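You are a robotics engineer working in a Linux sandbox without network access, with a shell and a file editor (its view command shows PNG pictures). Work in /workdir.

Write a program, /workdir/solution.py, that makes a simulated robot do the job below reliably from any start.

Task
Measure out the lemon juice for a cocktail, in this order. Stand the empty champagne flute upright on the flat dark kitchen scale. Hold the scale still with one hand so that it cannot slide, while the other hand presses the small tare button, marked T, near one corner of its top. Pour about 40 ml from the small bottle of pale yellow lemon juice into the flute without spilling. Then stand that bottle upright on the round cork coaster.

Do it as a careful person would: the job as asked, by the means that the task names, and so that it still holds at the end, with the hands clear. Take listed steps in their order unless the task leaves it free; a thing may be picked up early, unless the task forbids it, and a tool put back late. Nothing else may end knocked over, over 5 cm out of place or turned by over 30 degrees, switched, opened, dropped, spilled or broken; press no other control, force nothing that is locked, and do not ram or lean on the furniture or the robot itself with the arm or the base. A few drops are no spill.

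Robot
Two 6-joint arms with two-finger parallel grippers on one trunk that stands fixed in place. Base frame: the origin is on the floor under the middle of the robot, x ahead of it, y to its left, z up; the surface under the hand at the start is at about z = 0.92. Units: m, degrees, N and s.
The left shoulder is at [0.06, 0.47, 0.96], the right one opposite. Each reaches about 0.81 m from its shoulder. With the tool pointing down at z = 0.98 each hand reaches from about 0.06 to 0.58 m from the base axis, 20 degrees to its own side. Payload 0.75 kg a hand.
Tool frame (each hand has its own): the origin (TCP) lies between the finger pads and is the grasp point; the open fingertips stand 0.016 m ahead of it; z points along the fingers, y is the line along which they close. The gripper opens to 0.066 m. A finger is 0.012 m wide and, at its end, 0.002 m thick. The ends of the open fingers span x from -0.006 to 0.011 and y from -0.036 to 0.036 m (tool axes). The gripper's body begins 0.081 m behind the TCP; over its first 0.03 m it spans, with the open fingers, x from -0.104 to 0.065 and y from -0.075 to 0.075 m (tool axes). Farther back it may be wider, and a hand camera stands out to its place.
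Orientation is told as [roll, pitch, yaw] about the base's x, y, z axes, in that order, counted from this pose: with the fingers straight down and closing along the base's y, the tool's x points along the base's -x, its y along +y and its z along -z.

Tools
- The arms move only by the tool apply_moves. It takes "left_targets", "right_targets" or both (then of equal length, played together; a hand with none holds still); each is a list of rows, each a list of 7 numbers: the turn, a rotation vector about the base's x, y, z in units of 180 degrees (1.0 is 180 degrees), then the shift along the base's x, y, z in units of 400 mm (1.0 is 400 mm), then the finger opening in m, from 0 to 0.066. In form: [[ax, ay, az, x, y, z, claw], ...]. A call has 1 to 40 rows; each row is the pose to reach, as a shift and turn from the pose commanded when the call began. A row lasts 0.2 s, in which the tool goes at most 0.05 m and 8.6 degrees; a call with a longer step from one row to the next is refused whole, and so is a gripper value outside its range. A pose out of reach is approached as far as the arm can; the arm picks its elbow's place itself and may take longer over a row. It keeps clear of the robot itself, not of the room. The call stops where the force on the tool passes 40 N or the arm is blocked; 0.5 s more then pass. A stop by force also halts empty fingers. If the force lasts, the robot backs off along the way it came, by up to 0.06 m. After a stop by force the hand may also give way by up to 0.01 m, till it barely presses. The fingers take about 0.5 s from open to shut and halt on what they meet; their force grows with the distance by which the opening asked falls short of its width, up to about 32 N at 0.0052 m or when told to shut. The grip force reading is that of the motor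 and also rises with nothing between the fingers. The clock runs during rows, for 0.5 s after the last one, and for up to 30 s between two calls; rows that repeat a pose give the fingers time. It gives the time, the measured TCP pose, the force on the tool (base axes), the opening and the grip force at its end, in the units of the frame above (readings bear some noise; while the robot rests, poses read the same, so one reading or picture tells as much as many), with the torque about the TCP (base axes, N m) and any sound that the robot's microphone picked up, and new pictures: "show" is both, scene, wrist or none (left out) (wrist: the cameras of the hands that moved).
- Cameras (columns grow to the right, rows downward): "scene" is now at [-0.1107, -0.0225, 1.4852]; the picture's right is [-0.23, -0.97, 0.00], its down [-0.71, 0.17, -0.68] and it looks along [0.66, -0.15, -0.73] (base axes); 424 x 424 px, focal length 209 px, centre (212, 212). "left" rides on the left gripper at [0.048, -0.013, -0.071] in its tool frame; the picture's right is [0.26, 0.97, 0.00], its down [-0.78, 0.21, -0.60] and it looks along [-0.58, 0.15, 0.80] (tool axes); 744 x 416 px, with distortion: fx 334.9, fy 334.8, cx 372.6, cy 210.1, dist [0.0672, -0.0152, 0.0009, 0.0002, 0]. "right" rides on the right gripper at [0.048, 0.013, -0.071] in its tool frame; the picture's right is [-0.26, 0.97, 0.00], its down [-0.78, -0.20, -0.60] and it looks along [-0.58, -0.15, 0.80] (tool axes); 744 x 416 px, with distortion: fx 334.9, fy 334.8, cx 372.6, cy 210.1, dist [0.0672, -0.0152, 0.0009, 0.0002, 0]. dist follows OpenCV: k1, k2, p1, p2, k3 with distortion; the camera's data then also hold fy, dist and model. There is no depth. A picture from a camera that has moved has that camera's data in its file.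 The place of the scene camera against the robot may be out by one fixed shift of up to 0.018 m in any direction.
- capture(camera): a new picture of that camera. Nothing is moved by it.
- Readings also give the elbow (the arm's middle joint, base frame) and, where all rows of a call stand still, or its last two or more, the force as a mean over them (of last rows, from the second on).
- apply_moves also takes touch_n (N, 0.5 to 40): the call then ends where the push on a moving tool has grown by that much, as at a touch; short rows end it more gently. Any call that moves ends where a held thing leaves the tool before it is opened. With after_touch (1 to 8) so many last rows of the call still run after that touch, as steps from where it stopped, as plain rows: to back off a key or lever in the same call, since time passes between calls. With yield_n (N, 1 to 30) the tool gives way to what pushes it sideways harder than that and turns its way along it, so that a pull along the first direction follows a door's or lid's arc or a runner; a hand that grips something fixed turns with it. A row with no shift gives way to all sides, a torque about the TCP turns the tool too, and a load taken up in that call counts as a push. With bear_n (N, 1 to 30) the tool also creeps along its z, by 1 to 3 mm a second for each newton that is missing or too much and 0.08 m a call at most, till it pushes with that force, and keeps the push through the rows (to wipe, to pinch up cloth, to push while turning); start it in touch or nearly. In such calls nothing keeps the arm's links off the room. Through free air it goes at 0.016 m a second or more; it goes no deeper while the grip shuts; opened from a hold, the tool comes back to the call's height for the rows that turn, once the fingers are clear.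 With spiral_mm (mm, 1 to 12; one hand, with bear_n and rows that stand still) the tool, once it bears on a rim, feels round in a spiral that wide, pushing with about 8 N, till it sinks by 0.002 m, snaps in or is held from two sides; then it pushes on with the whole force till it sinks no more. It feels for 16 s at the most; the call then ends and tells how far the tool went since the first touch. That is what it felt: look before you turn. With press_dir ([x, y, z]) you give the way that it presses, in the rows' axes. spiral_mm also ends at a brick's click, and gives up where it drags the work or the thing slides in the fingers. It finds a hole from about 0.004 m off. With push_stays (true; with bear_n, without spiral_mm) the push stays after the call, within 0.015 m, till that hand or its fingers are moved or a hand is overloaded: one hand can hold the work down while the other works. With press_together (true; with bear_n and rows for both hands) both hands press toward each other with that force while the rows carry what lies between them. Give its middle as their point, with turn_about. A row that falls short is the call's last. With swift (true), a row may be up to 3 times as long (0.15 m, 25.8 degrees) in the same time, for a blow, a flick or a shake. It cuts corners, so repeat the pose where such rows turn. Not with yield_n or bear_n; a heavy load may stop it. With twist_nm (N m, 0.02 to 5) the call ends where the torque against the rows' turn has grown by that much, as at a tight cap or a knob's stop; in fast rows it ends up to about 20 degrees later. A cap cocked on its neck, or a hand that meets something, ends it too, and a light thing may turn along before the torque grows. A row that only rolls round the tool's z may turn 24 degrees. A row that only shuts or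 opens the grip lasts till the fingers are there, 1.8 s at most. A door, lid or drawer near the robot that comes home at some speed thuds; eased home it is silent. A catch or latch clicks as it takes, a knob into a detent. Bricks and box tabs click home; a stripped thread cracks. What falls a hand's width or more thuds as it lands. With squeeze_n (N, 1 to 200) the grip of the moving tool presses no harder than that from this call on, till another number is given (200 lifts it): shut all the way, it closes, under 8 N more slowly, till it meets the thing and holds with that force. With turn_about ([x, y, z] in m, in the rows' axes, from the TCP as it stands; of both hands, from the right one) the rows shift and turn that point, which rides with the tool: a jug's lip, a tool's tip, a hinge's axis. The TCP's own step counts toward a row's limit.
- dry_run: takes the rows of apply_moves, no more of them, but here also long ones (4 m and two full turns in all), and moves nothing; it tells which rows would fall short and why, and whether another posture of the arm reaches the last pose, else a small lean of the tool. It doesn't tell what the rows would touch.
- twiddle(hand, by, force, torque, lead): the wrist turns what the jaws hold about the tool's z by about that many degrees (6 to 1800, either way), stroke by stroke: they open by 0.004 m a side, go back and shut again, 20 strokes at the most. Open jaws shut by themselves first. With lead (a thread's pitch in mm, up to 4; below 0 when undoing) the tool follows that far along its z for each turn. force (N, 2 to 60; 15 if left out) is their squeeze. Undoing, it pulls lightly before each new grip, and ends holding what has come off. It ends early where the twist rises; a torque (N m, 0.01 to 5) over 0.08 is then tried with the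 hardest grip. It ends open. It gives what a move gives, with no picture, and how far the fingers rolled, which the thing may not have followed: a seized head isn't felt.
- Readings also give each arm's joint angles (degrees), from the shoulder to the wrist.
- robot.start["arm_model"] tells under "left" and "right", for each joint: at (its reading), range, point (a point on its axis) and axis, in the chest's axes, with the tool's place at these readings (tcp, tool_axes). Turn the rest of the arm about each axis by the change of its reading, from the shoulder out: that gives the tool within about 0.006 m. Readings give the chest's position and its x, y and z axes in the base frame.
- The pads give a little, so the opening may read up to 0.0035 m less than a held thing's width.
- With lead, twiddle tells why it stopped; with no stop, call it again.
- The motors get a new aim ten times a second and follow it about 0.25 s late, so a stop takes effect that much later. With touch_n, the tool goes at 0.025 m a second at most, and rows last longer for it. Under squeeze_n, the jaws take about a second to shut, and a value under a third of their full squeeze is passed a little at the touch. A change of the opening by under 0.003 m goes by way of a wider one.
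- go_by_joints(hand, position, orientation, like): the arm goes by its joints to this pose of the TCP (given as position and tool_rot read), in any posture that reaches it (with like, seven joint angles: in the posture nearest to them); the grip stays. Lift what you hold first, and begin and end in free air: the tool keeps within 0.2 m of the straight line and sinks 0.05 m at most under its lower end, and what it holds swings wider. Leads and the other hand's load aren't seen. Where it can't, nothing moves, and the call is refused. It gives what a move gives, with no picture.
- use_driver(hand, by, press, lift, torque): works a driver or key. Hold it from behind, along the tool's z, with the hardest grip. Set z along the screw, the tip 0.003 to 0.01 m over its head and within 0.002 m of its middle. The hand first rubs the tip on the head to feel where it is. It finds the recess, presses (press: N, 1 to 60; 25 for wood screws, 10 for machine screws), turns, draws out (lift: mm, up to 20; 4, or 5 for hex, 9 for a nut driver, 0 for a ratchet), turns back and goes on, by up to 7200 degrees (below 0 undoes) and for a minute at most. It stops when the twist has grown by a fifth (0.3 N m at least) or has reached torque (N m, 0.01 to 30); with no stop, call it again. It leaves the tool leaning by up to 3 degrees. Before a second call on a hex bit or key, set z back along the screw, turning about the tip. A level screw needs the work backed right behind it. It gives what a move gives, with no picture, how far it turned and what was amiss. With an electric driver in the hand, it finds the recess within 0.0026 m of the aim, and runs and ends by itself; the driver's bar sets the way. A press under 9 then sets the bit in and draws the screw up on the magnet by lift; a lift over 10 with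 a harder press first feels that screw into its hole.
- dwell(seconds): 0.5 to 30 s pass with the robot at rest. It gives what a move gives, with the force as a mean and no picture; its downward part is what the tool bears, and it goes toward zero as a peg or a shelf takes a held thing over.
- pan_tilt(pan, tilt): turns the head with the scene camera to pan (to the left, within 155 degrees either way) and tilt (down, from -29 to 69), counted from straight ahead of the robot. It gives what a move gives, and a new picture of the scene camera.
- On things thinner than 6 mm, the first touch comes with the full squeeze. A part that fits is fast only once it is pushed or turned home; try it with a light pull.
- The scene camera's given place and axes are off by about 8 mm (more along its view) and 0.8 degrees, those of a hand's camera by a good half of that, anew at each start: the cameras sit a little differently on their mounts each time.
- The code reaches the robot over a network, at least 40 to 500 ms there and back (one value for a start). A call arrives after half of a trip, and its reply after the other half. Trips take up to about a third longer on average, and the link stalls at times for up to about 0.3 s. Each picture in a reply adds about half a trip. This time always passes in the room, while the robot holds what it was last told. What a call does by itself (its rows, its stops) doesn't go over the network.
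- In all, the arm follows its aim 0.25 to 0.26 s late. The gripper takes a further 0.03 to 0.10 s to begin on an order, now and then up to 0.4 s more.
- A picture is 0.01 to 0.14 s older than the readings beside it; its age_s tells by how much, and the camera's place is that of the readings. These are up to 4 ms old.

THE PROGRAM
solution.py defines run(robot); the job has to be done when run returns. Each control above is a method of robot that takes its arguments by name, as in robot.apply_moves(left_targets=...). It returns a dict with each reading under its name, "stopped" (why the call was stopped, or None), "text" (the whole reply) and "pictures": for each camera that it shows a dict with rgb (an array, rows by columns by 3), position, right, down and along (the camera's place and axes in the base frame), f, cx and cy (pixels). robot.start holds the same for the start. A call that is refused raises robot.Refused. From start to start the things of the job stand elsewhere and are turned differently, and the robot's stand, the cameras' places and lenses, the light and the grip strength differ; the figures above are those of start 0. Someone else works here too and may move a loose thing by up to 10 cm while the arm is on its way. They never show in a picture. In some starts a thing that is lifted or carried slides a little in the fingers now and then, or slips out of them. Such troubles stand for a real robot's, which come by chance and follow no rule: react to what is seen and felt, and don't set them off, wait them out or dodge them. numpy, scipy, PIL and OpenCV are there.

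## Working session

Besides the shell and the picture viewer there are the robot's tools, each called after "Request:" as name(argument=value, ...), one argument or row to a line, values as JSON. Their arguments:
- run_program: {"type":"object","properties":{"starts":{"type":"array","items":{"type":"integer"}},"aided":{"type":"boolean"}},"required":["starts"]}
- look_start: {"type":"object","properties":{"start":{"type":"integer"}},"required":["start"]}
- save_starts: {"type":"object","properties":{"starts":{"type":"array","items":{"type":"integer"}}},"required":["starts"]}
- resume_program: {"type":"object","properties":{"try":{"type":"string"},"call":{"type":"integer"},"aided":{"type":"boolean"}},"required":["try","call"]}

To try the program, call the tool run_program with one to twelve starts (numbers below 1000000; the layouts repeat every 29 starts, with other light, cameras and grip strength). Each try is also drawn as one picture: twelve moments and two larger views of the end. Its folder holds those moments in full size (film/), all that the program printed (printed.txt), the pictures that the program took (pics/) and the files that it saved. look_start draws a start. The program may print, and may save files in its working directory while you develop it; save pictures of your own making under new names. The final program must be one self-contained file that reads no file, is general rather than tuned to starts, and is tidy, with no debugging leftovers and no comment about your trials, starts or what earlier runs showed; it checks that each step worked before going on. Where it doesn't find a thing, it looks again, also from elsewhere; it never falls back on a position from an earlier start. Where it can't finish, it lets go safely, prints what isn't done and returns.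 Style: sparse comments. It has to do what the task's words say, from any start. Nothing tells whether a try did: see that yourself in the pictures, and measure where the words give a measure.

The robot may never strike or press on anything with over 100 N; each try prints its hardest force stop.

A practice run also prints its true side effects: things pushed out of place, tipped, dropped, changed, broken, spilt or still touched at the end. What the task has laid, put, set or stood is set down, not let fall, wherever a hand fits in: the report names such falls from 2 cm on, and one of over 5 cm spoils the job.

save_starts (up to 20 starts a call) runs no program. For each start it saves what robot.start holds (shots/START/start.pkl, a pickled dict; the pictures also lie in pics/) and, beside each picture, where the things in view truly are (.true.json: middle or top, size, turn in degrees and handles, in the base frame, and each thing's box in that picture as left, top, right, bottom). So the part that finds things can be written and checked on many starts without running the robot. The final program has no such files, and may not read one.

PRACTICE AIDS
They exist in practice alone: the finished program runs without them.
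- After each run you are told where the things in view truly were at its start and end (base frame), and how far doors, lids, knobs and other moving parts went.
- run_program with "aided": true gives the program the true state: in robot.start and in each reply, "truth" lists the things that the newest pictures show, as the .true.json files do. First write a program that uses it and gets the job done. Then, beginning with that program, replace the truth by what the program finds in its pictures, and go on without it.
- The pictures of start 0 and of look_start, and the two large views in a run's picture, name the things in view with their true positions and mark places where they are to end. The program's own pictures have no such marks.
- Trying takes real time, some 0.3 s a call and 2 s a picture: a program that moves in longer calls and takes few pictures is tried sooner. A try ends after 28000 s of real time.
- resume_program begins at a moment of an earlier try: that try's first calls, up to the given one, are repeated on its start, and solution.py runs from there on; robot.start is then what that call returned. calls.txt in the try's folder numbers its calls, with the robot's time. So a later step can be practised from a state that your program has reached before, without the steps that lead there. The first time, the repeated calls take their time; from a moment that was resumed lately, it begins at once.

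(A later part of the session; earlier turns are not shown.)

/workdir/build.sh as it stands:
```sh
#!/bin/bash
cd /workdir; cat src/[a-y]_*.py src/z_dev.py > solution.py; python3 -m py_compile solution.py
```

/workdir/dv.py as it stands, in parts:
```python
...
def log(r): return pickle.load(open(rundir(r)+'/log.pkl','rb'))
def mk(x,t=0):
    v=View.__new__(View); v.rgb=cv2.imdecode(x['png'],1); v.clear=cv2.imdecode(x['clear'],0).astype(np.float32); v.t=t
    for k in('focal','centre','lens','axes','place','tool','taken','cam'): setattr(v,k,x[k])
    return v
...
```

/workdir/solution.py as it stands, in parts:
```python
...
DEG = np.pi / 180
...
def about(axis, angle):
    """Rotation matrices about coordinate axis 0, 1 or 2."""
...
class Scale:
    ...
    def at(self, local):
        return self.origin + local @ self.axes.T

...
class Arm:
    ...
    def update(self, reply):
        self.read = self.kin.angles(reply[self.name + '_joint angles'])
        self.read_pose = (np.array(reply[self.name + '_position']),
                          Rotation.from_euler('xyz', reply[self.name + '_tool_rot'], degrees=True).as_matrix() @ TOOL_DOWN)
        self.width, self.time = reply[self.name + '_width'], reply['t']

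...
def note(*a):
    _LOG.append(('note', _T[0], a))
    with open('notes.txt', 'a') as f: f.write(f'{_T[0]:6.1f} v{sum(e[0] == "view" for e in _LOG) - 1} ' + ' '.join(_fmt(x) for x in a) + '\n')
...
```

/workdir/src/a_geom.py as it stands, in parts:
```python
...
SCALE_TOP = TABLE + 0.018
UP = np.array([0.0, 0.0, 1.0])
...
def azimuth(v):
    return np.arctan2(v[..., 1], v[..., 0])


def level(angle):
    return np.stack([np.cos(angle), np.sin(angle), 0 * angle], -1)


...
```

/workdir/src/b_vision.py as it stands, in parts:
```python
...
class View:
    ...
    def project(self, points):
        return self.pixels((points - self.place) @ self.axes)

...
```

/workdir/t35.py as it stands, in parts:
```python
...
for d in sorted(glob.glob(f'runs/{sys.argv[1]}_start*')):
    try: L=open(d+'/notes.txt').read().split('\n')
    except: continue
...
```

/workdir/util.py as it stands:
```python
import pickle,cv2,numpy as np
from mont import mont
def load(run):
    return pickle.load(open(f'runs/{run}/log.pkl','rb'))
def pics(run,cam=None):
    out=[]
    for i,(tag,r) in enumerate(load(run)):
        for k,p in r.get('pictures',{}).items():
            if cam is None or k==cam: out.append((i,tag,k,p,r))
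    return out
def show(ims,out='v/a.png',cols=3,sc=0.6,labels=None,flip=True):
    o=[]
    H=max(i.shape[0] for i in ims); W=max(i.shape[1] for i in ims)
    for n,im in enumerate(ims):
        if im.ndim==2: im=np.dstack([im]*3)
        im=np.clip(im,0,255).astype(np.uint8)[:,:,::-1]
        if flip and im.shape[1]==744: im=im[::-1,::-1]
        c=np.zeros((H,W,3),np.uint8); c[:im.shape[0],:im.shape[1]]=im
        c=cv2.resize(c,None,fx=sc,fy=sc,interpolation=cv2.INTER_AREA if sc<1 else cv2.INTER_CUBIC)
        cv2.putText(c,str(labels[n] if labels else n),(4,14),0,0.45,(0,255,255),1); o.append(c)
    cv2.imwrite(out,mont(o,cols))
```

```bash
cd /workdir && cat > src/zz_fault.py <<'E'


_FAULTS = {(9.9, 47.3): 'AC', (0.9, 39.0): 'BD', (-1.7, 39.8): 'aE', (9.1, 36.8): 'F', (-4.5, 45.8): 'G', (-1.7, 47.0): 'fg'}
_todo, _slip = set(), [None]
def _once(k):
    if k in _todo: _todo.remove(k); note('FAULT', k); return True
def _wrap(cls, name, before=None, after=None):
    f = getattr(cls, name)
    def g(self, *a, **k):
        if before: before(self, *a)
        r = f(self, *a, **k)
        if after: after(self, *a)
        return r
    setattr(cls, name, g)
def _shift(job, d, yaw, flute=False):
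    old = job.scale; job.scale = Scale(old.origin + [*d, 0], about(2, old.yaw + yaw * DEG), old.quality)
    if flute: job.flute.foot = job.scale.at((job.flute.foot - old.origin) @ old.axes)
def _before_grasp(job, arm, thing, *a):
    if thing is job.flute and _once('A'): thing.foot = thing.foot + [0.01, 0.07, 0]
    job._grasping = True
def _after_relocate(job, arm, thing):
    if getattr(job, '_grasping', 0):
        if thing is job.bottle and _once('B'): thing.foot = thing.foot + [0.02, -0.06, 0]
        if thing is job.flute and _once('a'): thing.foot = thing.foot + [0.045, -0.01, 0]
    job._grasping = False
def _after_grasp(job, arm, thing, *a):
    if thing is job.flute and _once('D'): _shift(job, (0.03, -0.06), 15)
    if thing is job.flute and _once('F'): _slip[0] = ('left', 3)
    if thing is job.flute and _once('f'): _slip[0] = ('left', 6)
    if thing is job.bottle and _once('G'): _slip[0] = ('right', 2)
def _before_tare(job):
    if _once('E'): _shift(job, (-0.02, 0.06), -10, True)
def _before_bottle(job):
    if _once('C'): job.coaster.foot = job.coaster.foot + [-0.05, -0.06, 0]
    if _once('g'): _slip[0] = ('right', 4)
_wrap(Job, 'grasp', _before_grasp, _after_grasp); _wrap(Job, 'relocate', None, _after_relocate)
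_wrap(Job, 'tare', _before_tare); _wrap(Job, 'stand_bottle', _before_bottle)
class _Slippery:
    def __init__(s, r): s._r = r; s.w = {}
    def __getattr__(s, n): return getattr(s._r, n)
    def apply_moves(s, **k):
        if _slip[0] and _slip[0][0] + '_targets' in k:
            side, n = _slip[0]; _slip[0] = (side, n - 1) if n > 1 else None
            if n == 1:
                rows = k[side + '_targets']; i = max(len(rows) // 2 - 2, 0); note('SLIP NOW', len(rows))
                for row in rows[i:i + 2]: row[6] = min(s.w[side] + (0.006 if side == 'left' else 0.012), 0.066)
        out = s._r.apply_moves(**k); s.w = {a: out[a + '_width'] for a in ('left', 'right')}
        return out
_run1 = run
def run(robot):
    _todo.update(_FAULTS.get(tuple(robot.start['head pan, tilt']), ''))
    _run1(_Slippery(robot))
E
./build.sh && cat src/zz_fault.py >> solution.py && python3 -m py_compile solution.py
```

```text
(no output)
```

Request:
run_program(
  starts=[20,21,23,25,27,28],
  aided=true,
)

```text
start 20: the program ran to its end; ended at 365 s after 205 calls; force stops 0; side effects: none; picture: runs/012_start20/film.png
truly, at the start (base frame, m): champagne flute middle [0.568, 0.223, 0.991], turned 31.0 degrees; kitchen scale pan top [0.404, 0.057, 0.938], turned -96.0 degrees; kitchen scale middle [0.386, 0.059, 0.929], turned -96.0 degrees; lemon juice bottle middle [0.324, -0.136, 0.979], turned -136.0 degrees; coaster middle [0.612, -0.085, 0.923], turned -69.0 degrees; gin stopper middle [0.565, 0.495, 0.932], turned -90.0 degrees; bar spoon middle [0.545, -0.61, 0.924], turned -88.0 degrees; dial middle [0.585, 0.65, 0.968], turned to 0.0 degrees (shut 0.0, open 355.0); kitchen timer middle [0.585, 0.65, 0.937], turned -90.0 degrees
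truly, at the end (base frame, m): champagne flute middle [0.406, 0.053, 1.009], turned -4.0 degrees; kitchen scale pan top [0.404, 0.058, 0.938], turned -96.0 degrees; kitchen scale middle [0.386, 0.059, 0.929], turned -96.0 degrees; kitchen scale tare button middle [0.295, 0.013, 0.939], slid to -0.0 (shut 0.0, open 0.002); lemon juice bottle middle [0.623, -0.078, 0.985], turned -151.0 degrees; coaster middle [0.612, -0.085, 0.923], turned -69.0 degrees; gin stopper middle [0.565, 0.495, 0.932], turned -90.0 degrees; bar spoon middle [0.545, -0.61, 0.924], turned -88.0 degrees; dial middle [0.585, 0.65, 0.968], turned to 0.0 degrees (shut 0.0, open 355.0); kitchen timer middle [0.585, 0.65, 0.937], turned -90.0 degrees
truly, parts that move: dial turns from 0 (shut) to 355 (open) degrees: 0 at the start, 0 to 0 on the way, 0 at the end; kitchen scale tare button slides from 0 (shut) to 2 (open) mm: -0 at the start, -0 to 2 on the way, -0 at the end
Done: the scale shows 39 g of juice.
real s 578 robot s 365 views 79 MB 386

start 21: the program ran to its end; ended at 392 s after 213 calls; force stops 0; side effects: none; picture: runs/012_start21/film.png
truly, at the start (base frame, m): champagne flute middle [0.542, 0.343, 0.991], turned -173.0 degrees; kitchen scale pan top [0.456, 0.07, 0.938], turned -92.0 degrees; kitchen scale middle [0.438, 0.071, 0.929], turned -92.0 degrees; lemon juice bottle middle [0.394, -0.272, 0.979], turned -69.0 degrees; coaster middle [0.532, -0.18, 0.923], turned 76.0 degrees; gin stopper middle [0.565, 0.495, 0.932], turned -90.0 degrees; bar spoon middle [0.545, -0.61, 0.924], turned -88.0 degrees; dial middle [0.585, 0.65, 0.968], turned to 0.0 degrees (shut 0.0, open 355.0); kitchen timer middle [0.585, 0.65, 0.937],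 turned -90.0 degrees
truly, at the end (base frame, m): champagne flute middle [0.457, 0.067, 1.009], turned 164.0 degrees; kitchen scale pan top [0.456, 0.071, 0.938], turned -92.0 degrees; kitchen scale middle [0.438, 0.072, 0.929], turned -92.0 degrees; kitchen scale tare button middle [0.35, 0.02, 0.939], slid to -0.0 (shut 0.0, open 0.002); lemon juice bottle middle [0.534, -0.177, 0.985], turned -44.0 degrees; coaster middle [0.532, -0.18, 0.923], turned 76.0 degrees; gin stopper middle [0.565, 0.495, 0.932], turned -90.0 degrees; bar spoon middle [0.545, -0.61, 0.924], turned -88.0 degrees; dial middle [0.585, 0.65, 0.968], turned to 0.0 degrees (shut 0.0, open 355.0); kitchen timer middle [0.585, 0.65, 0.937], turned -90.0 degrees
truly, parts that move: dial turns from 0 (shut) to 355 (open) degrees: 0 at the start, 0 to 0 on the way, 0 at the end; kitchen scale tare button slides from 0 (shut) to 2 (open) mm: -0 at the start, -0 to 2 on the way, -0 at the end
Setback: the bottle is no longer in its place.
Done: the scale shows 39 g of juice.
real s 607 robot s 392 views 84 MB 387

start 23: the program ran to its end; ended at 626 s after 289 calls; force stops 0; side effects: none; picture: runs/012_start23/film.png
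truly, at the start (base frame, m): champagne flute middle [0.583, 0.269, 0.991], turned -66.0 degrees; kitchen scale pan top [0.454, 0.066, 0.938], turned -93.0 degrees; kitchen scale middle [0.436, 0.067, 0.929], turned -93.0 degrees; lemon juice bottle middle [0.371, -0.211, 0.979], turned 12.0 degrees; coaster middle [0.645, -0.117, 0.923], turned 131.0 degrees; gin stopper middle [0.615, 0.545, 0.932], turned -90.0 degrees; bar spoon middle [0.595, -0.56, 0.924], turned -88.0 degrees; dial middle [0.635, 0.7, 0.968], turned to 0.0 degrees (shut 0.0, open 355.0)
truly, at the end (base frame, m): champagne flute middle [0.453, 0.065, 1.009], turned -110.0 degrees; kitchen scale pan top [0.454, 0.066, 0.938], turned -93.0 degrees; kitchen scale middle [0.436, 0.067, 0.929], turned -93.0 degrees; kitchen scale tare button middle [0.347, 0.016, 0.939], slid to -0.0 (shut 0.0, open 0.002); lemon juice bottle middle [0.648, -0.118, 0.985], turned -7.0 degrees; coaster middle [0.645, -0.117, 0.923], turned 131.0 degrees; gin stopper middle [0.615, 0.545, 0.932], turned -90.0 degrees; bar spoon middle [0.595, -0.56, 0.924], turned -88.0 degrees; dial middle [0.635, 0.7, 0.968], turned to 0.0 degrees (shut 0.0, open 355.0)
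truly, parts that move: dial turns from 0 (shut) to 355 (open) degrees: 0 at the start, 0 to 0 on the way, 0 at the end; kitchen scale tare button slides from 0 (shut) to 2 (open) mm: -0 at the start, -0 to 2 on the way, -0 at the end
Setback: the flute is no longer in its place.
Setback: the scale has moved.
Setback: the flute is no longer in its place.
Done: the scale shows 39 g of juice.
real s 874 robot s 625 views 109 MB 387

start 25: the program ran to its end; ended at 366 s after 202 calls; force stops 0; side effects: none; picture: runs/012_start25/film.png
truly, at the start (base frame, m): champagne flute middle [0.602, 0.374, 0.991], turned -98.0 degrees; kitchen scale pan top [0.459, 0.09, 0.938], turned -83.0 degrees; kitchen scale middle [0.441, 0.088, 0.929], turned -83.0 degrees; lemon juice bottle middle [0.385, -0.146, 0.979], turned -141.0 degrees; coaster middle [0.684, -0.162, 0.923], turned 33.0 degrees; bar spoon middle [0.595, -0.56, 0.924], turned -88.0 degrees; gin stopper middle [0.615, 0.545, 0.932], turned -90.0 degrees; dial middle [0.635, 0.7, 0.968], turned to 0.0 degrees (shut 0.0, open 355.0)
truly, at the end (base frame, m): champagne flute middle [0.47, 0.096, 1.009], turned -138.0 degrees; kitchen scale pan top [0.459, 0.091, 0.938], turned -83.0 degrees; kitchen scale middle [0.441, 0.088, 0.929], turned -83.0 degrees; kitchen scale tare button middle [0.363, 0.023, 0.939], slid to -0.0 (shut 0.0, open 0.002); lemon juice bottle middle [0.688, -0.159, 0.985], turned -158.0 degrees; coaster middle [0.684, -0.163, 0.923], turned 33.0 degrees; gin stopper middle [0.615, 0.545, 0.932], turned -90.0 degrees; bar spoon middle [0.595, -0.56, 0.924], turned -88.0 degrees; dial middle [0.635, 0.7, 0.968], turned to 0.0 degrees (shut 0.0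, open 355.0)
truly, parts that move: dial turns from 0 (shut) to 355 (open) degrees: 0 at the start, 0 to 0 on the way, 0 at the end; kitchen scale tare button slides from 0 (shut) to 2 (open) mm: -0 at the start, -0 to 2 on the way, -0 at the end
Done: the scale shows 42 g of juice.
real s 592 robot s 366 views 76 MB 387

start 27: the program ran to its end; ended at 469 s after 251 calls; force stops 0; side effects: none; picture: runs/012_start27/film.png
truly, at the start (base frame, m): champagne flute middle [0.655, 0.216, 0.991], turned -173.0 degrees; kitchen scale pan top [0.479, -0.046, 0.938], turned -112.0 degrees; kitchen scale middle [0.462, -0.039, 0.929], turned -112.0 degrees; lemon juice bottle middle [0.494, -0.253, 0.979], turned 100.0 degrees; coaster middle [0.743, -0.212, 0.923], turned 9.0 degrees; gin stopper middle [0.615, 0.445, 0.932], turned -90.0 degrees; dial middle [0.635, 0.6, 0.968], turned to 0.0 degrees (shut 0.0, open 355.0); kitchen timer middle [0.635, 0.6, 0.937], turned -90.0 degrees; bar spoon middle [0.595, -0.66, 0.924], turned -88.0 degrees
truly, at the end (base frame, m): champagne flute middle [0.479, -0.047, 1.009], turned 153.0 degrees; kitchen scale pan top [0.479, -0.046, 0.938], turned -112.0 degrees; kitchen scale middle [0.462, -0.039, 0.929], turned -112.0 degrees; kitchen scale tare button middle [0.362, -0.058, 0.939], slid to -0.0 (shut 0.0, open 0.002); lemon juice bottle middle [0.747, -0.213, 0.985], turned 90.0 degrees; coaster middle [0.744, -0.212, 0.923], turned 9.0 degrees; gin stopper middle [0.615, 0.445, 0.932], turned -90.0 degrees; dial middle [0.635, 0.6, 0.968], turned to 0.0 degrees (shut 0.0, open 355.0); kitchen timer middle [0.635, 0.6, 0.937], turned -90.0 degrees; bar spoon middle [0.595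, -0.66, 0.924], turned -88.0 degrees
truly, parts that move: dial turns from 0 (shut) to 355 (open) degrees: 0 at the start, 0 to 0 on the way, 0 at the end; kitchen scale tare button slides from 0 (shut) to 2 (open) mm: -0 at the start, -0 to 2 on the way, -0 at the end
Setback: the right arm had to stop: its grip is empty.
Done: the scale shows 40 g of juice.
real s 741 robot s 469 views 91 MB 386

start 28: the program ran to its end; ended at 441 s after 247 calls; force stops 0; side effects: none; picture: runs/012_start28/film.png
truly, at the start (base frame, m): champagne flute middle [0.578, 0.214, 0.991], turned 97.0 degrees; kitchen scale pan top [0.415, 0.071, 0.938], turned -81.0 degrees; kitchen scale middle [0.397, 0.068, 0.929], turned -81.0 degrees; lemon juice bottle middle [0.328, -0.236, 0.979], turned -174.0 degrees; coaster middle [0.635, -0.183, 0.923], turned -56.0 degrees; gin stopper middle [0.565, 0.495, 0.932], turned -90.0 degrees; bar spoon middle [0.545, -0.61, 0.924], turned -88.0 degrees; dial middle [0.585, 0.65, 0.968], turned to 0.0 degrees (shut 0.0, open 355.0); kitchen timer middle [0.585, 0.65, 0.937], turned -90.0 degrees
truly, at the end (base frame, m): champagne flute middle [0.422, 0.083, 1.009], turned 91.0 degrees; kitchen scale pan top [0.415, 0.071, 0.938], turned -81.0 degrees; kitchen scale middle [0.397, 0.068, 0.929], turned -81.0 degrees; lemon juice bottle middle [0.635, -0.184, 0.985], turned 158.0 degrees; coaster middle [0.635, -0.183, 0.923], turned -56.0 degrees; gin stopper middle [0.565, 0.495, 0.932], turned -90.0 degrees; bar spoon middle [0.545, -0.61, 0.924], turned -88.0 degrees; dial middle [0.585, 0.65, 0.968], turned to 0.0 degrees (shut 0.0, open 355.0); kitchen timer middle [0.585, 0.65, 0.937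], turned -90.0 degrees
truly, parts that move: dial turns from 0 (shut) to 355 (open) degrees: 0 at the start, 0 to 0 on the way, 0 at the end; kitchen scale tare button slides from 0 (shut) to 2 (open) mm: -0 at the start, -0 to 2 on the way, 0.5 at the end
Setback: the right arm had to stop: its grip is empty.
Done: the scale shows 40 g of juice.
real s 722 robot s 441 views 96 MB 386
```

```bash
cd /workdir && grep -E "FAULT|SLIP|SLID|swing|TROUBLE|STOPPED|TEXT|OFF|set |grip |moved|STEP|coaster [0-9-]" runs/012_start*/notes.txt | sed "s|runs/012_start||; s|/notes.txt||" | grep -v "STEP find the scale" | cut -c1-110
```

```text
20:  59.3 v14 STEP find the flute, the bottle and the coaster
20: 117.2 v23 STEP stand the flute on the scale
20: 117.2 v23 FAULT A
20: 144.6 v30 grip 0.0505 [0.0001 0.0005 0.0872]
20: 166.1 v34 swing 0. 0.002 0. 0.3631 0.3631
20: 169.0 v34 set [0.4022 0.0535 0.9381] 0.938 0.0505
20: 184.7 v36 STEP tare the scale
20: 235.6 v41 STEP pour 40 ml of juice
20: 257.8 v44 grip 0.0188 [-0.003 -0.0013 0.1047]
20: 317.4 v71 STEP stand the bottle on the coaster
20: 317.4 v71 FAULT C
20: 318.6 v72 coaster 0. 0. [0.098 0.056 0.] 0.31
20: 331.1 v73 coaster -0.026 0.4901 [0.058 0.0675 0.] 0.8166
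20: 341.7 v74 coaster 0.3225 0.3876 [-0.012 -0.002 0.] 0.725
20: 344.8 v74 set [0.6186 -0.0748 0.9284] 0.926 0.0186
20: 351.5 v75 STEP find the flute, the bottle and the coaster
21:  58.9 v14 STEP find the flute, the bottle and the coaster
21: 114.8 v23 STEP stand the flute on the scale
21: 130.7 v26 grip 0.0504 [0.0006 -0.0014 0.0874]
21: 130.7 v27 FAULT D
21: 136.9 v28 scale moved [0.4361 0.0741 0.9383] -91.8 0.6186
21: 155.6 v30 swing 0. 0. 0.002 0.2446 0.2446
21: 159.3 v30 set [0.4571 0.0704 0.9387] 0.938 0.0508
21: 173.3 v32 STEP tare the scale
21: 226.0 v37 STEP pour 40 ml of juice
21: 230.7 v38 FAULT B
21: 238.2 v39 TROUBLE the bottle is no longer in its place
21: 243.3 v42 STEP find the flute, the bottle and the coaster
21: 265.1 v48 STEP pour 40 ml of juice
21: 286.9 v51 grip 0.0198 [-0.0033 0.0005 0.1036]
21: 354.5 v77 STEP stand the bottle on the coaster
21: 355.6 v78 coaster 0. 0. [-0.0935 0.003 0.] 0.015
21: 368.7 v79 coaster 0.4624 0.4962 [-0.008 0.002 0.] 0.8423
21: 371.3 v79 set [0.5324 -0.172 0.9275] 0.926 0.0184
21: 378.4 v80 STEP find the flute, the bottle and the coaster
23:  67.8 v14 STEP find the flute, the bottle and the coaster
23: 131.1 v23 STEP stand the flute on the scale
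23: 134.9 v24 FAULT a
23: 142.2 v25 TROUBLE the flute is no longer in its place
23: 148.5 v28 STEP find the flute, the bottle and the coaster
23: 172.7 v34 STEP stand the flute on the scale
23: 192.6 v37 grip 0.0513 [0.0002 0.0003 0.0876]
23: 203.6 v39 SLID 0.025 0.0483
23: 220.8 v43 swing 0. 0.002 -0.002 0.3058 0.3058
23: 225.3 v43 set [0.4531 0.0652 0.9365] 0.938 0.0483
23: 239.8 v45 STEP tare the scale
23: 239.8 v45 FAULT E
23: 253.8 v46 scale moved [0.4334 0.0713 0.9381] -92.6 0.7346
23: 253.8 v46 TROUBLE the scale has moved
23: 270.7 v49 STEP find the flute, the bottle and the coaster
23: 280.9 v51 STEP tare the scale
23: 343.9 v56 STEP pour 40 ml of juice
23: 367.8 v59 grip 0.0194 [-0.0027 -0.0001 0.1027]
23: 386.7 v62 TROUBLE the flute is no longer in its place
23: 417.2 v65 set [0.3742 -0.205 0.9249] 0.92 0.0176
23: 431.3 v66 STEP find the flute, the bottle and the coaster
23: 467.4 v73 STEP pour 40 ml of juice
23: 490.1 v76 grip 0.0198 [-0.0005 -0.0033 0.1029]
23: 571.7 v102 STEP stand the bottle on the coaster
23: 573.1 v103 coaster 0.3386 0.5567 [0.0085 -0.0085 0.] 0.6727
23: 598.2 v104 coaster 0.4291 0.6004 [-0.008 0.0025 0.] 0.8023
23: 602.0 v104 set [0.6468 -0.1115 0.9283] 0.926 0.0196
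23: 609.4 v105 STEP find the flute, the bottle and the coaster
25:  58.0 v14 STEP find the flute, the bottle and the coaster
25: 114.6 v23 STEP stand the flute on the scale
25: 131.8 v26 grip 0.0511 [0.0002 -0.0004 0.0882]
25: 131.8 v27 FAULT F
25: 142.6 v28 SLIP NOW 5
25: 144.8 v28 SLID 0.0492 0.0452
25: 160.0 v32 swing 0. 0.004 0. 0.3483 0.3483
25: 163.4 v32 set [0.4641 0.0908 0.9398] 0.938 0.0451
25: 180.3 v34 STEP tare the scale
25: 236.6 v39 STEP pour 40 ml of juice
25: 260.9 v42 grip 0.0193 [-0.0052 -0.0019 0.1033]
25: 324.4 v69 STEP stand the bottle on the coaster
25: 325.6 v70 coaster 0.2945 0.3744 [0.0155 -0.007 0.] 0.6941
25: 341.9 v71 coaster 0.35 0.4795 [0.0065 0.004 0.] 0.8674
25: 344.8 v71 set [0.6885 -0.153 0.9278] 0.926 0.0191
25: 352.1 v72 STEP find the flute, the bottle and the coaster
27:  57.3 v14 STEP find the flute, the bottle and the coaster
27: 114.4 v23 STEP stand the flute on the scale
27: 133.4 v26 grip 0.0501 [0. 0.0014 0.088]
27: 158.5 v30 swing 0. 0. -0.004 0.3066 0.3066
27: 162.2 v30 set [0.4808 -0.0478 0.9406] 0.938 0.0501
27: 175.2 v32 STEP tare the scale
27: 231.1 v37 STEP pour 40 ml of juice
27: 254.3 v40 grip 0.02 [-0.002 -0.0033 0.1046]
27: 254.3 v41 FAULT G
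27: 263.8 v42 SLIP NOW 16
27: 267.7 v42 TROUBLE the right arm had to stop: its grip is empty
27: 286.4 v45 STEP find the flute, the bottle and the coaster
27: 310.6 v51 STEP pour 40 ml of juice
27: 336.4 v54 grip 0.0197 [-0.001 -0.0037 0.1049]
27: 413.9 v84 STEP stand the bottle on the coaster
27: 415.1 v85 coaster 0.4449 0.5909 [0. 0.0005 0.] 0.7499
27: 443.5 v86 coaster 0.7081 0.8142 [0. 0.0005 0.] 0.8736
27: 447.1 v86 set [0.7489 -0.2045 0.9311] 0.926 0.0195
27: 455.2 v87 STEP find the flute, the bottle and the coaster
28:  58.6 v14 STEP find the flute, the bottle and the coaster
28: 115.4 v23 STEP stand the flute on the scale
28: 132.8 v26 grip 0.0503 [0.0011 -0.0001 0.0882]
28: 132.8 v27 FAULT f
28: 148.6 v28 SLIP NOW 4
28: 150.1 v28 SLID 0.02 0.0479
28: 152.4 v30 SLID 0.0083 0.0469
28: 158.4 v34 swing 0. -0.006 -0.002 0.2932 0.2932
28: 161.5 v34 set [0.4176 0.0656 0.945] 0.938 0.0468
28: 174.9 v36 STEP tare the scale
28: 230.0 v41 STEP pour 40 ml of juice
28: 252.9 v44 grip 0.0195 [-0.0001 -0.004 0.1037]
28: 324.0 v74 STEP stand the bottle on the coaster
28: 324.0 v74 FAULT g
28: 325.2 v75 coaster 0.6909 1. [0.0045 0.004 0.] 0.6819
28: 330.6 v75 SLIP NOW 5
28: 332.3 v75 TROUBLE the right arm had to stop: its grip is empty
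28: 346.1 v78 STEP find the flute, the bottle and the coaster
28: 370.5 v84 STEP stand the bottle on the coaster
28: 396.8 v88 grip 0.0185 [-0.0023 -0.0017 0.1031]
28: 398.2 v90 coaster 0.6963 1. [0. 0. 0.] 0.6947
28: 418.0 v91 coaster 0.3639 0.4445 [0.004 0.004 0.] 0.8566
28: 420.6 v91 set [0.6341 -0.1804 0.926] 0.926 0.0184
28: 426.7 v92 STEP find the flute, the bottle and the coaster
```

View /workdir/runs/012_start28/film.png

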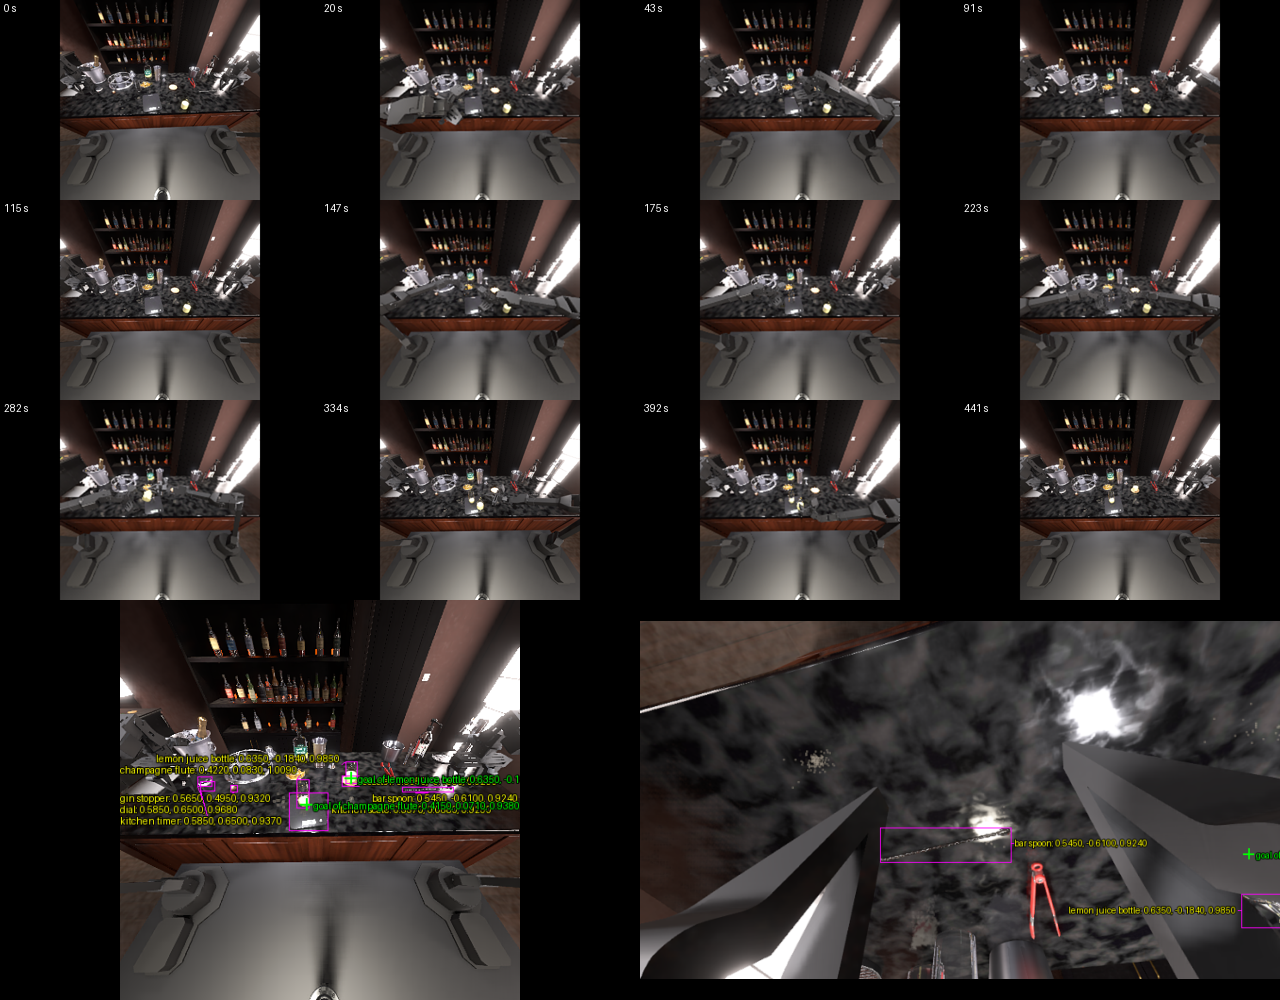

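```bash
cd /workdir && grep -B12 -A16 "v62 TROUBLE" runs/012_start23/notes.txt | cut -c1-130; python3 dv.py 012_start23 61,62,67,68,69,70 3 .62
```

```text
 353.3 v58 track bottle [0.3725 -0.2065 0.92] [0.002 0.0015 0.] 0.5295 rival 0.5295 0.
 353.3 v58 now [0.3705 -0.2075 0.92] 3
 357.2 v59 track bottle [0.364 -0.207 0.92] [-0.0065 0.0005 0.] 0.5507 rival 0.5507 0.
 357.2 v59 now [0.371 -0.207 0.92] 3
 367.8 v59 grip 0.0194 [-0.0027 -0.0001 0.1027]
 367.8 v60 pour -20.0 1.
 374.1 v61 scale [0.4342 0.0707 0.9382] [0.0007 -0.0004 0.0002] -92.1 0.7636
 374.1 v61 grams 0
 374.1 v61 track flute [0.462 0.0564 0.938] [0.012 -0.0135 0.] 0.3936 rival 0.3946 0.0005
 374.1 v61 now [0.4505 0.0684 0.938] 3
 386.7 v62 track flute [0.4615 0.0574 0.938] [0.011 -0.011 0.] 0.3531 rival 0.3531 0.
 386.7 v62 now [0.465 0.0534 0.938] 3
 386.7 v62 TROUBLE the flute is no longer in its place
 398.9 v65 carry -20.0 0.03 0.
 417.2 v65 set [0.3742 -0.205 0.9249] 0.92 0.0176
 431.3 v66 STEP find the flute, the bottle and the coaster
 434.8 v67 track bottle [0.3602 -0.212 0.92] [-0.014 -0.007 0.] 0.3133 rival 0.583 0.0067
 447.6 v70 seek bottle [0.354 -0.213 0.92] [0.6025]
 452.3 v71 seek bottle [0.354 -0.214 0.92] [0.5911 0.5286]
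 461.2 v72 track flute [0.453 0.0674 0.938] [-0.012 0.014 0.] 0.5343 rival 0.5343 0.
 461.2 v72 now [0.453 0.0674 0.938] 1
 467.4 v73 head [0.0005 0. 0.] 0.5799
 467.4 v73 STEP pour 40 ml of juice
 470.9 v74 track bottle [0.3545 -0.2145 0.92] [0.0005 -0.0005 0.] 0.5671 rival 0.5671 0.
 470.9 v74 now [0.354 -0.214 0.92] 3
 470.9 v74 grasp bottle 32.0 6.0
 475.6 v75 track bottle [0.353 -0.214 0.92] [-0.001 0. 0.] 0.5034 rival 0.5034 0.
 475.6 v75 now [0.354 -0.2145 0.92] 3
 479.3 v76 track bottle [0.353 -0.2145 0.92] [-0.001 0. 0.] 0.4667 rival 0.4667 0.
```

View /workdir/v/a.png

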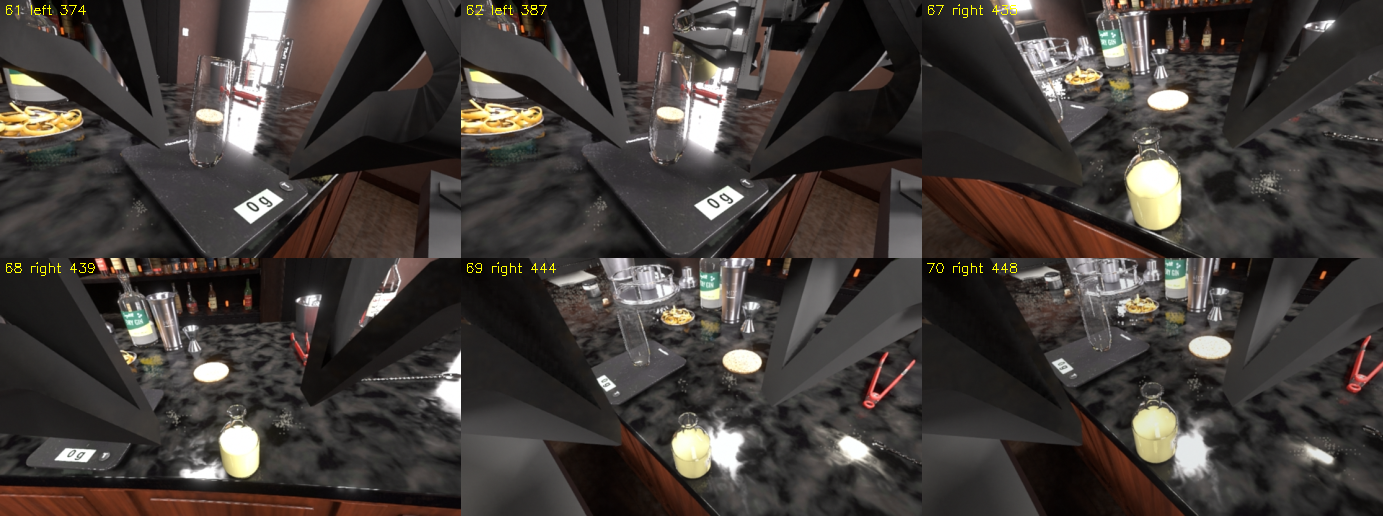

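```bash
cd /workdir && cat > t38.py <<'E'
from dv import *
for r in sorted(glob.glob('runs/012_start*')):
    L=log(r); tr=None; out={'left':[],'right':[]}
    for k,t,x in L:
        if k=='call' and 'truth' in x[2]: tr=x[2]['truth']
        if k=='view' and x['cam']!='scene':
            w=x['taken'][2]; name={'left':'champagne flute','right':'lemon juice bottle'}[x['cam']]
            th=[a for a in tr if a['name']==name]
            if th and .012<w<.056:
                p,R=x['tool']; c=R.T@(np.array(th[0]['centre'])-p)*1e3
                out[x['cam']].append(f"{t:.0f}: w{w*1e3:.1f} ({c[0]:.0f},{c[1]:.0f},{c[2]:.0f}) tilt {th[0].get('tilt')}")
    print(r[5:]); print('  L',*out['left'],sep=' | '); print('  R',*out['right'],sep=' | ')
print(th)
for r in sorted(glob.glob('runs/01[012]_start*')):
    w=[(t,x[2]['right_width']) for k,t,x in log(r) if k=='call' and .012<x[2].get('right_width',0)<.0215]
    print(r[5:],w[0][1]*1e3 if w else '',[(round(b[0]),round((b[1]-a[1])*1e3,1)) for a,b in zip(w,w[1:]) if abs(b[1]-a[1])>.00025])
E
timeout 500 python3 t38.py | cut -c1-900
```

```text
012_start20
  L | 145: w50.5 (7,2,14) tilt 0 | 166: w50.5 (8,3,14) tilt 0 | 169: w50.5 (7,3,14) tilt 0
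  R | 258: w18.8 (44,-3,10) tilt 1 | 276: w18.7 (50,-1,10) tilt 62 | 283: w18.7 (50,1,11) tilt 75 | 290: w18.7 (50,1,10) tilt 79 | 297: w18.7 (50,2,10) tilt 83 | 345: w18.6 (46,-6,10) tilt 2
012_start21
  L | 131: w50.4 (5,-3,16) tilt 0 | 156: w50.7 (8,-3,15) tilt 1 | 159: w50.8 (8,-3,15) tilt 1
  R | 287: w19.8 (44,-4,8) tilt 0 | 312: w18.5 (50,-2,6) tilt 63 | 319: w18.5 (50,-1,7) tilt 76 | 327: w18.5 (50,-0,6) tilt 80 | 335: w18.4 (49,-1,6) tilt 84 | 371: w18.4 (45,-5,5) tilt 3
012_start23
  L | 193: w51.3 (7,-1,15) tilt 0 | 204: w48.3 (25,-2,31) tilt 1 | 221: w48.3 (25,0,31) tilt 1 | 225: w48.3 (25,0,30) tilt 1
  R | 368: w19.4 (43,-5,7) tilt 1 | 387: w17.6 (50,-3,-1) tilt 61 | 417: w17.6 (46,-4,-3) tilt 8 | 490: w19.8 (42,-1,7) tilt 1 | 517: w19.7 (44,-1,6) tilt 63 | 528: w19.7 (44,-1,6) tilt 76 | 538: w19.7 (43,-1,6) tilt 81 | 549: w19.6 (44,-0,7) tilt 84 | 602: w19.6 (46,-6,6) tilt 0
012_start25
  L | 132: w51.1 (8,-3,15) tilt 0 | 145: w45.2 (43,2,51) tilt 5 | 160: w45.2 (44,3,51) tilt 5 | 163: w45.1 (46,3,49) tilt 5
  R | 261: w19.3 (43,-3,7) tilt 1 | 281: w19.3 (49,-1,8) tilt 61 | 289: w19.3 (49,1,8) tilt 73 | 296: w19.3 (50,1,8) tilt 80 | 304: w19.3 (50,1,8) tilt 83 | 345: w19.1 (43,-7,7) tilt 4
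012_start27
  L | 133: w50.1 (11,-3,12) tilt 1 | 158: w50.1 (14,-0,14) tilt 1 | 162: w50.1 (13,-0,13) tilt 2
  R | 254: w20.0 (45,-3,4) tilt 0 | 336: w19.7 (44,-3,6) tilt 0 | 364: w19.7 (42,-1,5) tilt 64 | 372: w19.7 (42,-1,5) tilt 76 | 380: w19.7 (42,-1,5) tilt 80 | 389: w19.7 (41,-0,6) tilt 83 | 397: w19.7 (42,-0,6) tilt 84 | 447: w19.5 (50,-5,3) tilt 2
012_start28
  L | 133: w50.3 (10,-1,13) tilt 0 | 150: w47.9 (36,4,36) tilt 9 | 152: w46.9 (36,4,37) tilt 7 | 158: w46.9 (36,4,37) tilt 7 | 162: w46.8 (38,3,34) tilt 7
  R | 253: w19.5 (43,-3,7) tilt 1 | 277: w19.5 (43,1,7) tilt 64 | 285: w19.5 (42,1,7) tilt 76 | 293: w19.5 (42,1,6) tilt 80 | 300: w19.5 (42,2,6) tilt 82 | 308: w19.5 (43,2,7) tilt 84 | 397: w18.5 (43,-3,6) tilt 1 | 421: w18.4 (44,-3,8) tilt 0
[{'name': 'lemon juice bottle', 'centre': [0.635, -0.184, 0.985], 'size': [0.062, 0.062, 0.118], 'yaw': 158.0, 'tilt': 0, 'foot_top_z': [0.926, 1.044]}]
010_start13 19.900000000000002 []
010_start14  []
010_start15 20.0 []
010_start19 20.1 [(285, -0.3), (345, -1.5)]
010_start24 20.0 [(236, -0.9)]
010_start6 18.9 [(369, -0.8), (426, 0.3)]
011_start14 19.0 [(293, -0.4)]
011_start29 19.900000000000002 []
011_start31 19.5 []
011_start34 19.8 [(307, -0.4)]
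011_start45 18.9 [(362, 1.1), (384, -0.5)]
011_start47 19.8 []
012_start20 18.8 []
012_start21 19.8 [(296, -1.2)]
012_start23 19.400000000000002 [(378, 0.9), (381, -2.7), (490, 2.2)]
012_start25 19.3 []
012_start27 20.0 [(336, -0.3)]
012_start28 19.5 [(397, -1.0)]
```

```bash
cd /workdir && cat > t39.py <<'E'
from dv import *
ims=[];lab=[]
for r in sys.argv[1:]:
    L=log(r); foot=None; c=[]
    for k,t,x in L:
        if k=='view' and x['cam']=='left': last=x
        if k=='note' and x[0]=='now' and x[1][2]>.93 and not c: foot=x[1]
        if k=='note' and x[0]=='weigh' and x[1]: c.append((x[1],last))
    for want in (10,30):
        g,x=min(c,key=lambda a:abs(a[0]-want)); v=mk(x); p=v.project(foot+.135*UP); s=334/np.linalg.norm(foot+.135*UP-v.place)*.055
        im=cv2.getRectSubPix(v.rgb,(int(2*s),int(2*s)),tuple(p.astype(float)))[::-1,::-1]; im=cv2.resize(im,(330,330),interpolation=cv2.INTER_CUBIC)
        ims.append(255*(im/255.)**.7); lab.append(f'{r} {g}g')
show(ims,cols=4,sc=1,labels=lab)
E
python3 t39.py 012_start20 012_start21 012_start25 012_start27 012_start28 011_start34
```

```text
Traceback (most recent call last):
  File "/workdir/t39.py", line 10, in <module>
    g,x=min(c,key=lambda a:abs(a[0]-want)); v=mk(x); p=v.project(foot+.135*UP); s=334/np.linalg.norm(foot+.135*UP-v.place)*.055
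                                                                 ~~~~^~~~~~~~
TypeError: unsupported operand type(s) for +: 'NoneType' and 'float'
```

View /workdir/v/a.png

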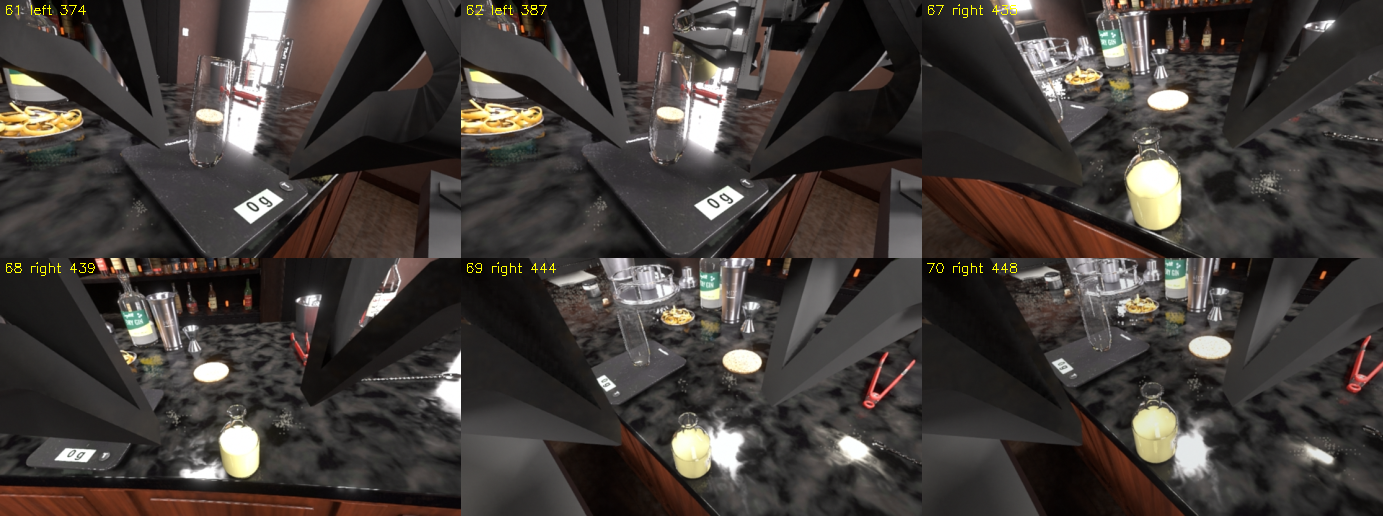

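```bash
cd /workdir && python3 t39.py 012_start20 012_start21 012_start25 012_start27 012_start28 012_start23 && cat > t40.py <<'E'
from dv import *
# true lip (lowest point) relative to the flute's rim centre, from logged truth during the pour
for r in sorted(glob.glob('runs/012_start*')):
    L=log(r); out=[]; side=1
    for k,t,x in L:
        if k=='call' and 'truth' in x[2]: tr={a['name']:a for a in x[2]['truth']}
        if k=='note' and x[0]=='pour': side=x[2]
        if k=='view' and x['cam']=='right' and 'lemon juice bottle' in tr and 'champagne flute' in tr and tr['lemon juice bottle']['tilt']>70:
            p,R=x['tool']; b=tr['lemon juice bottle']; tw=level(azimuth(R[:,2])+side*np.pi/2); a=b['tilt']*DEG
            ax=np.sin(a)*tw+np.cos(a)*UP; dn=np.cos(a)*tw-np.sin(a)*UP; lip=np.array(b['centre'])+.059*ax+.013*dn-(np.array(tr['champagne flute']['centre'])+.0715*UP)
            out.append(f"{b['tilt']}: toward {lip@tw*1e3:.0f} ahead {lip@level(azimuth(R[:,2]))*1e3:.0f} up {lip[2]*1e3:.0f}")
    print(r[5:],*out,sep=' | ')
E
python3 t40.py
```

```text
012_start20 | 75: toward -4 ahead 6 up 27 | 79: toward -2 ahead 5 up 27 | 83: toward -3 ahead 5 up 22
012_start21 | 76: toward -3 ahead 6 up 26 | 80: toward -2 ahead 6 up 24 | 84: toward -1 ahead 6 up 24
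012_start23 | 76: toward -4 ahead 7 up 25 | 81: toward -5 ahead 8 up 25 | 84: toward -3 ahead 8 up 23
012_start25 | 73: toward -4 ahead 5 up 28 | 80: toward -3 ahead 5 up 26 | 83: toward -3 ahead 4 up 26
012_start27 | 76: toward 3 ahead 5 up 25 | 80: toward 2 ahead 5 up 25 | 83: toward 3 ahead 4 up 21 | 84: toward 1 ahead 6 up 23
012_start28 | 76: toward -3 ahead 6 up 29 | 80: toward -2 ahead 6 up 27 | 82: toward -5 ahead 5 up 29 | 84: toward -4 ahead 5 up 27
```

View /workdir/v/a.png

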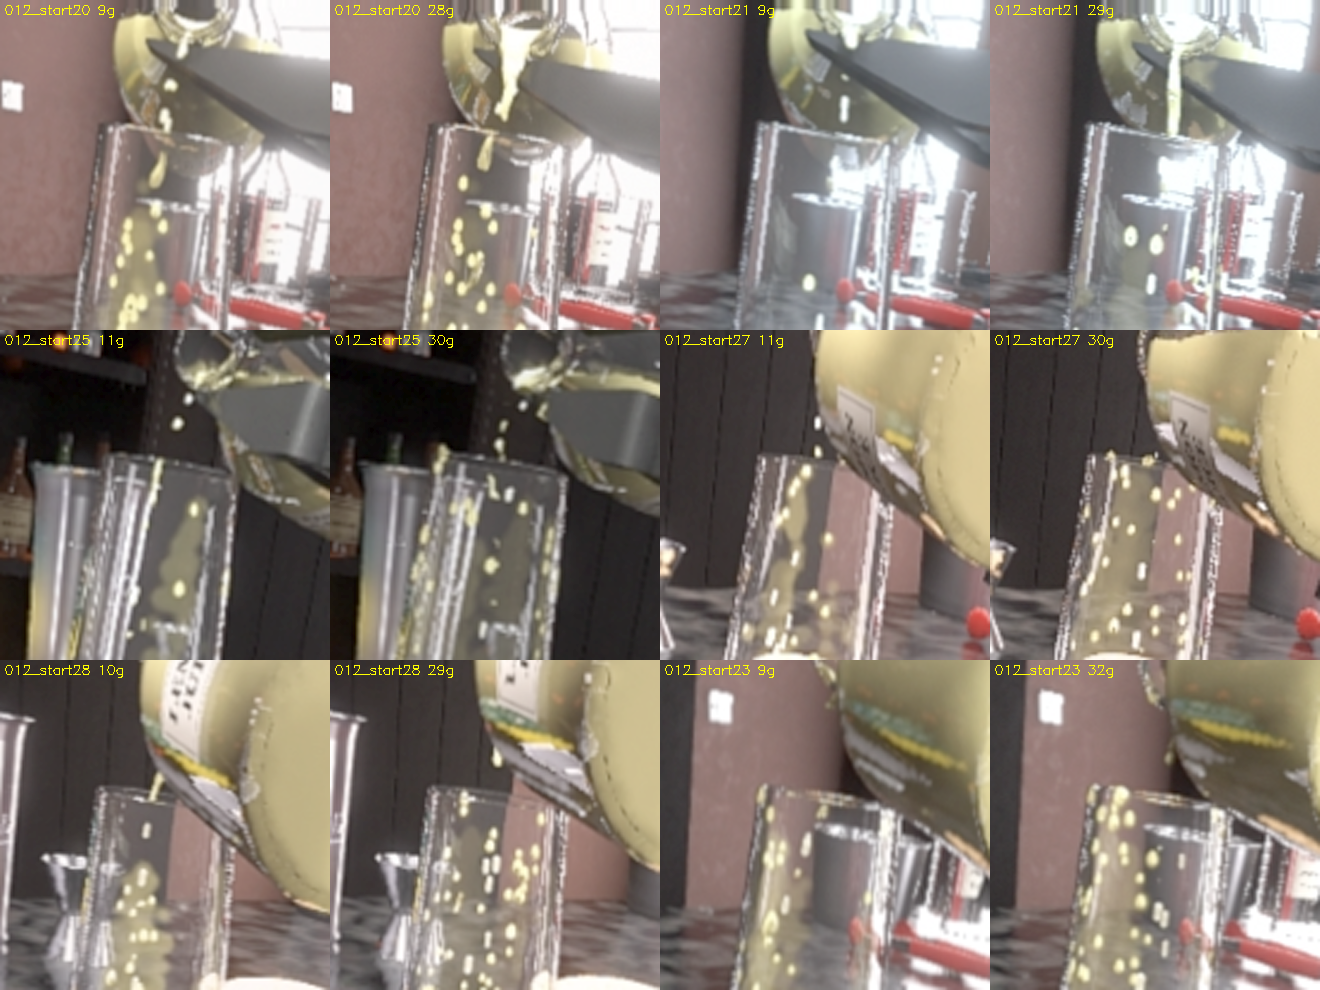

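```bash
cd /workdir && grep -n -A12 "def pouring" src_008/f_job.py | tail -6; cat > t41.py <<'E'
from dv import *
ims=[];lab=[]
for r in sys.argv[1:]:
    L=log(r); foot=None; c=[]
    for k,t,x in L:
        if k=='view' and x['cam']=='left': last=x
        if k=='note' and x[0]=='set' and foot is None: foot=np.r_[x[1][:2],SCALE_TOP]
        if k=='note' and x[0]=='weigh' and x[1]: c.append((x[1],last))
    g,x=c[-1]; v=mk(x); p=v.project(foot+.06*UP); s=334/np.linalg.norm(foot+.06*UP-v.place)*.105
    im=cv2.getRectSubPix(v.rgb,(int(1.6*s),int(2*s)),tuple(p.astype(float)))[::-1,::-1]; im=cv2.resize(im,(336,420),interpolation=cv2.INTER_CUBIC)
    ims.append(255*(im/255.)**.7); lab.append(f'{r} {g}g')
show(ims,cols=4,sc=1,labels=lab)
E
python3 t41.py 012_start{20,21,23,25,27,28} 011_start{14,29,31,34,45,47}
```

```text
188-        early = max(1 - tilt / 62, 0)
189-        target = (self.flute.foot + (FLUTE.height + 0.022 - 0.027 * early ** 2) * UP - 0.007 * toward
190-                  - early * (0.08 * toward + 0.03 * level(heading)))
191-        return target - lip, tipped @ upright
192-
193-    def tilt(self):
```

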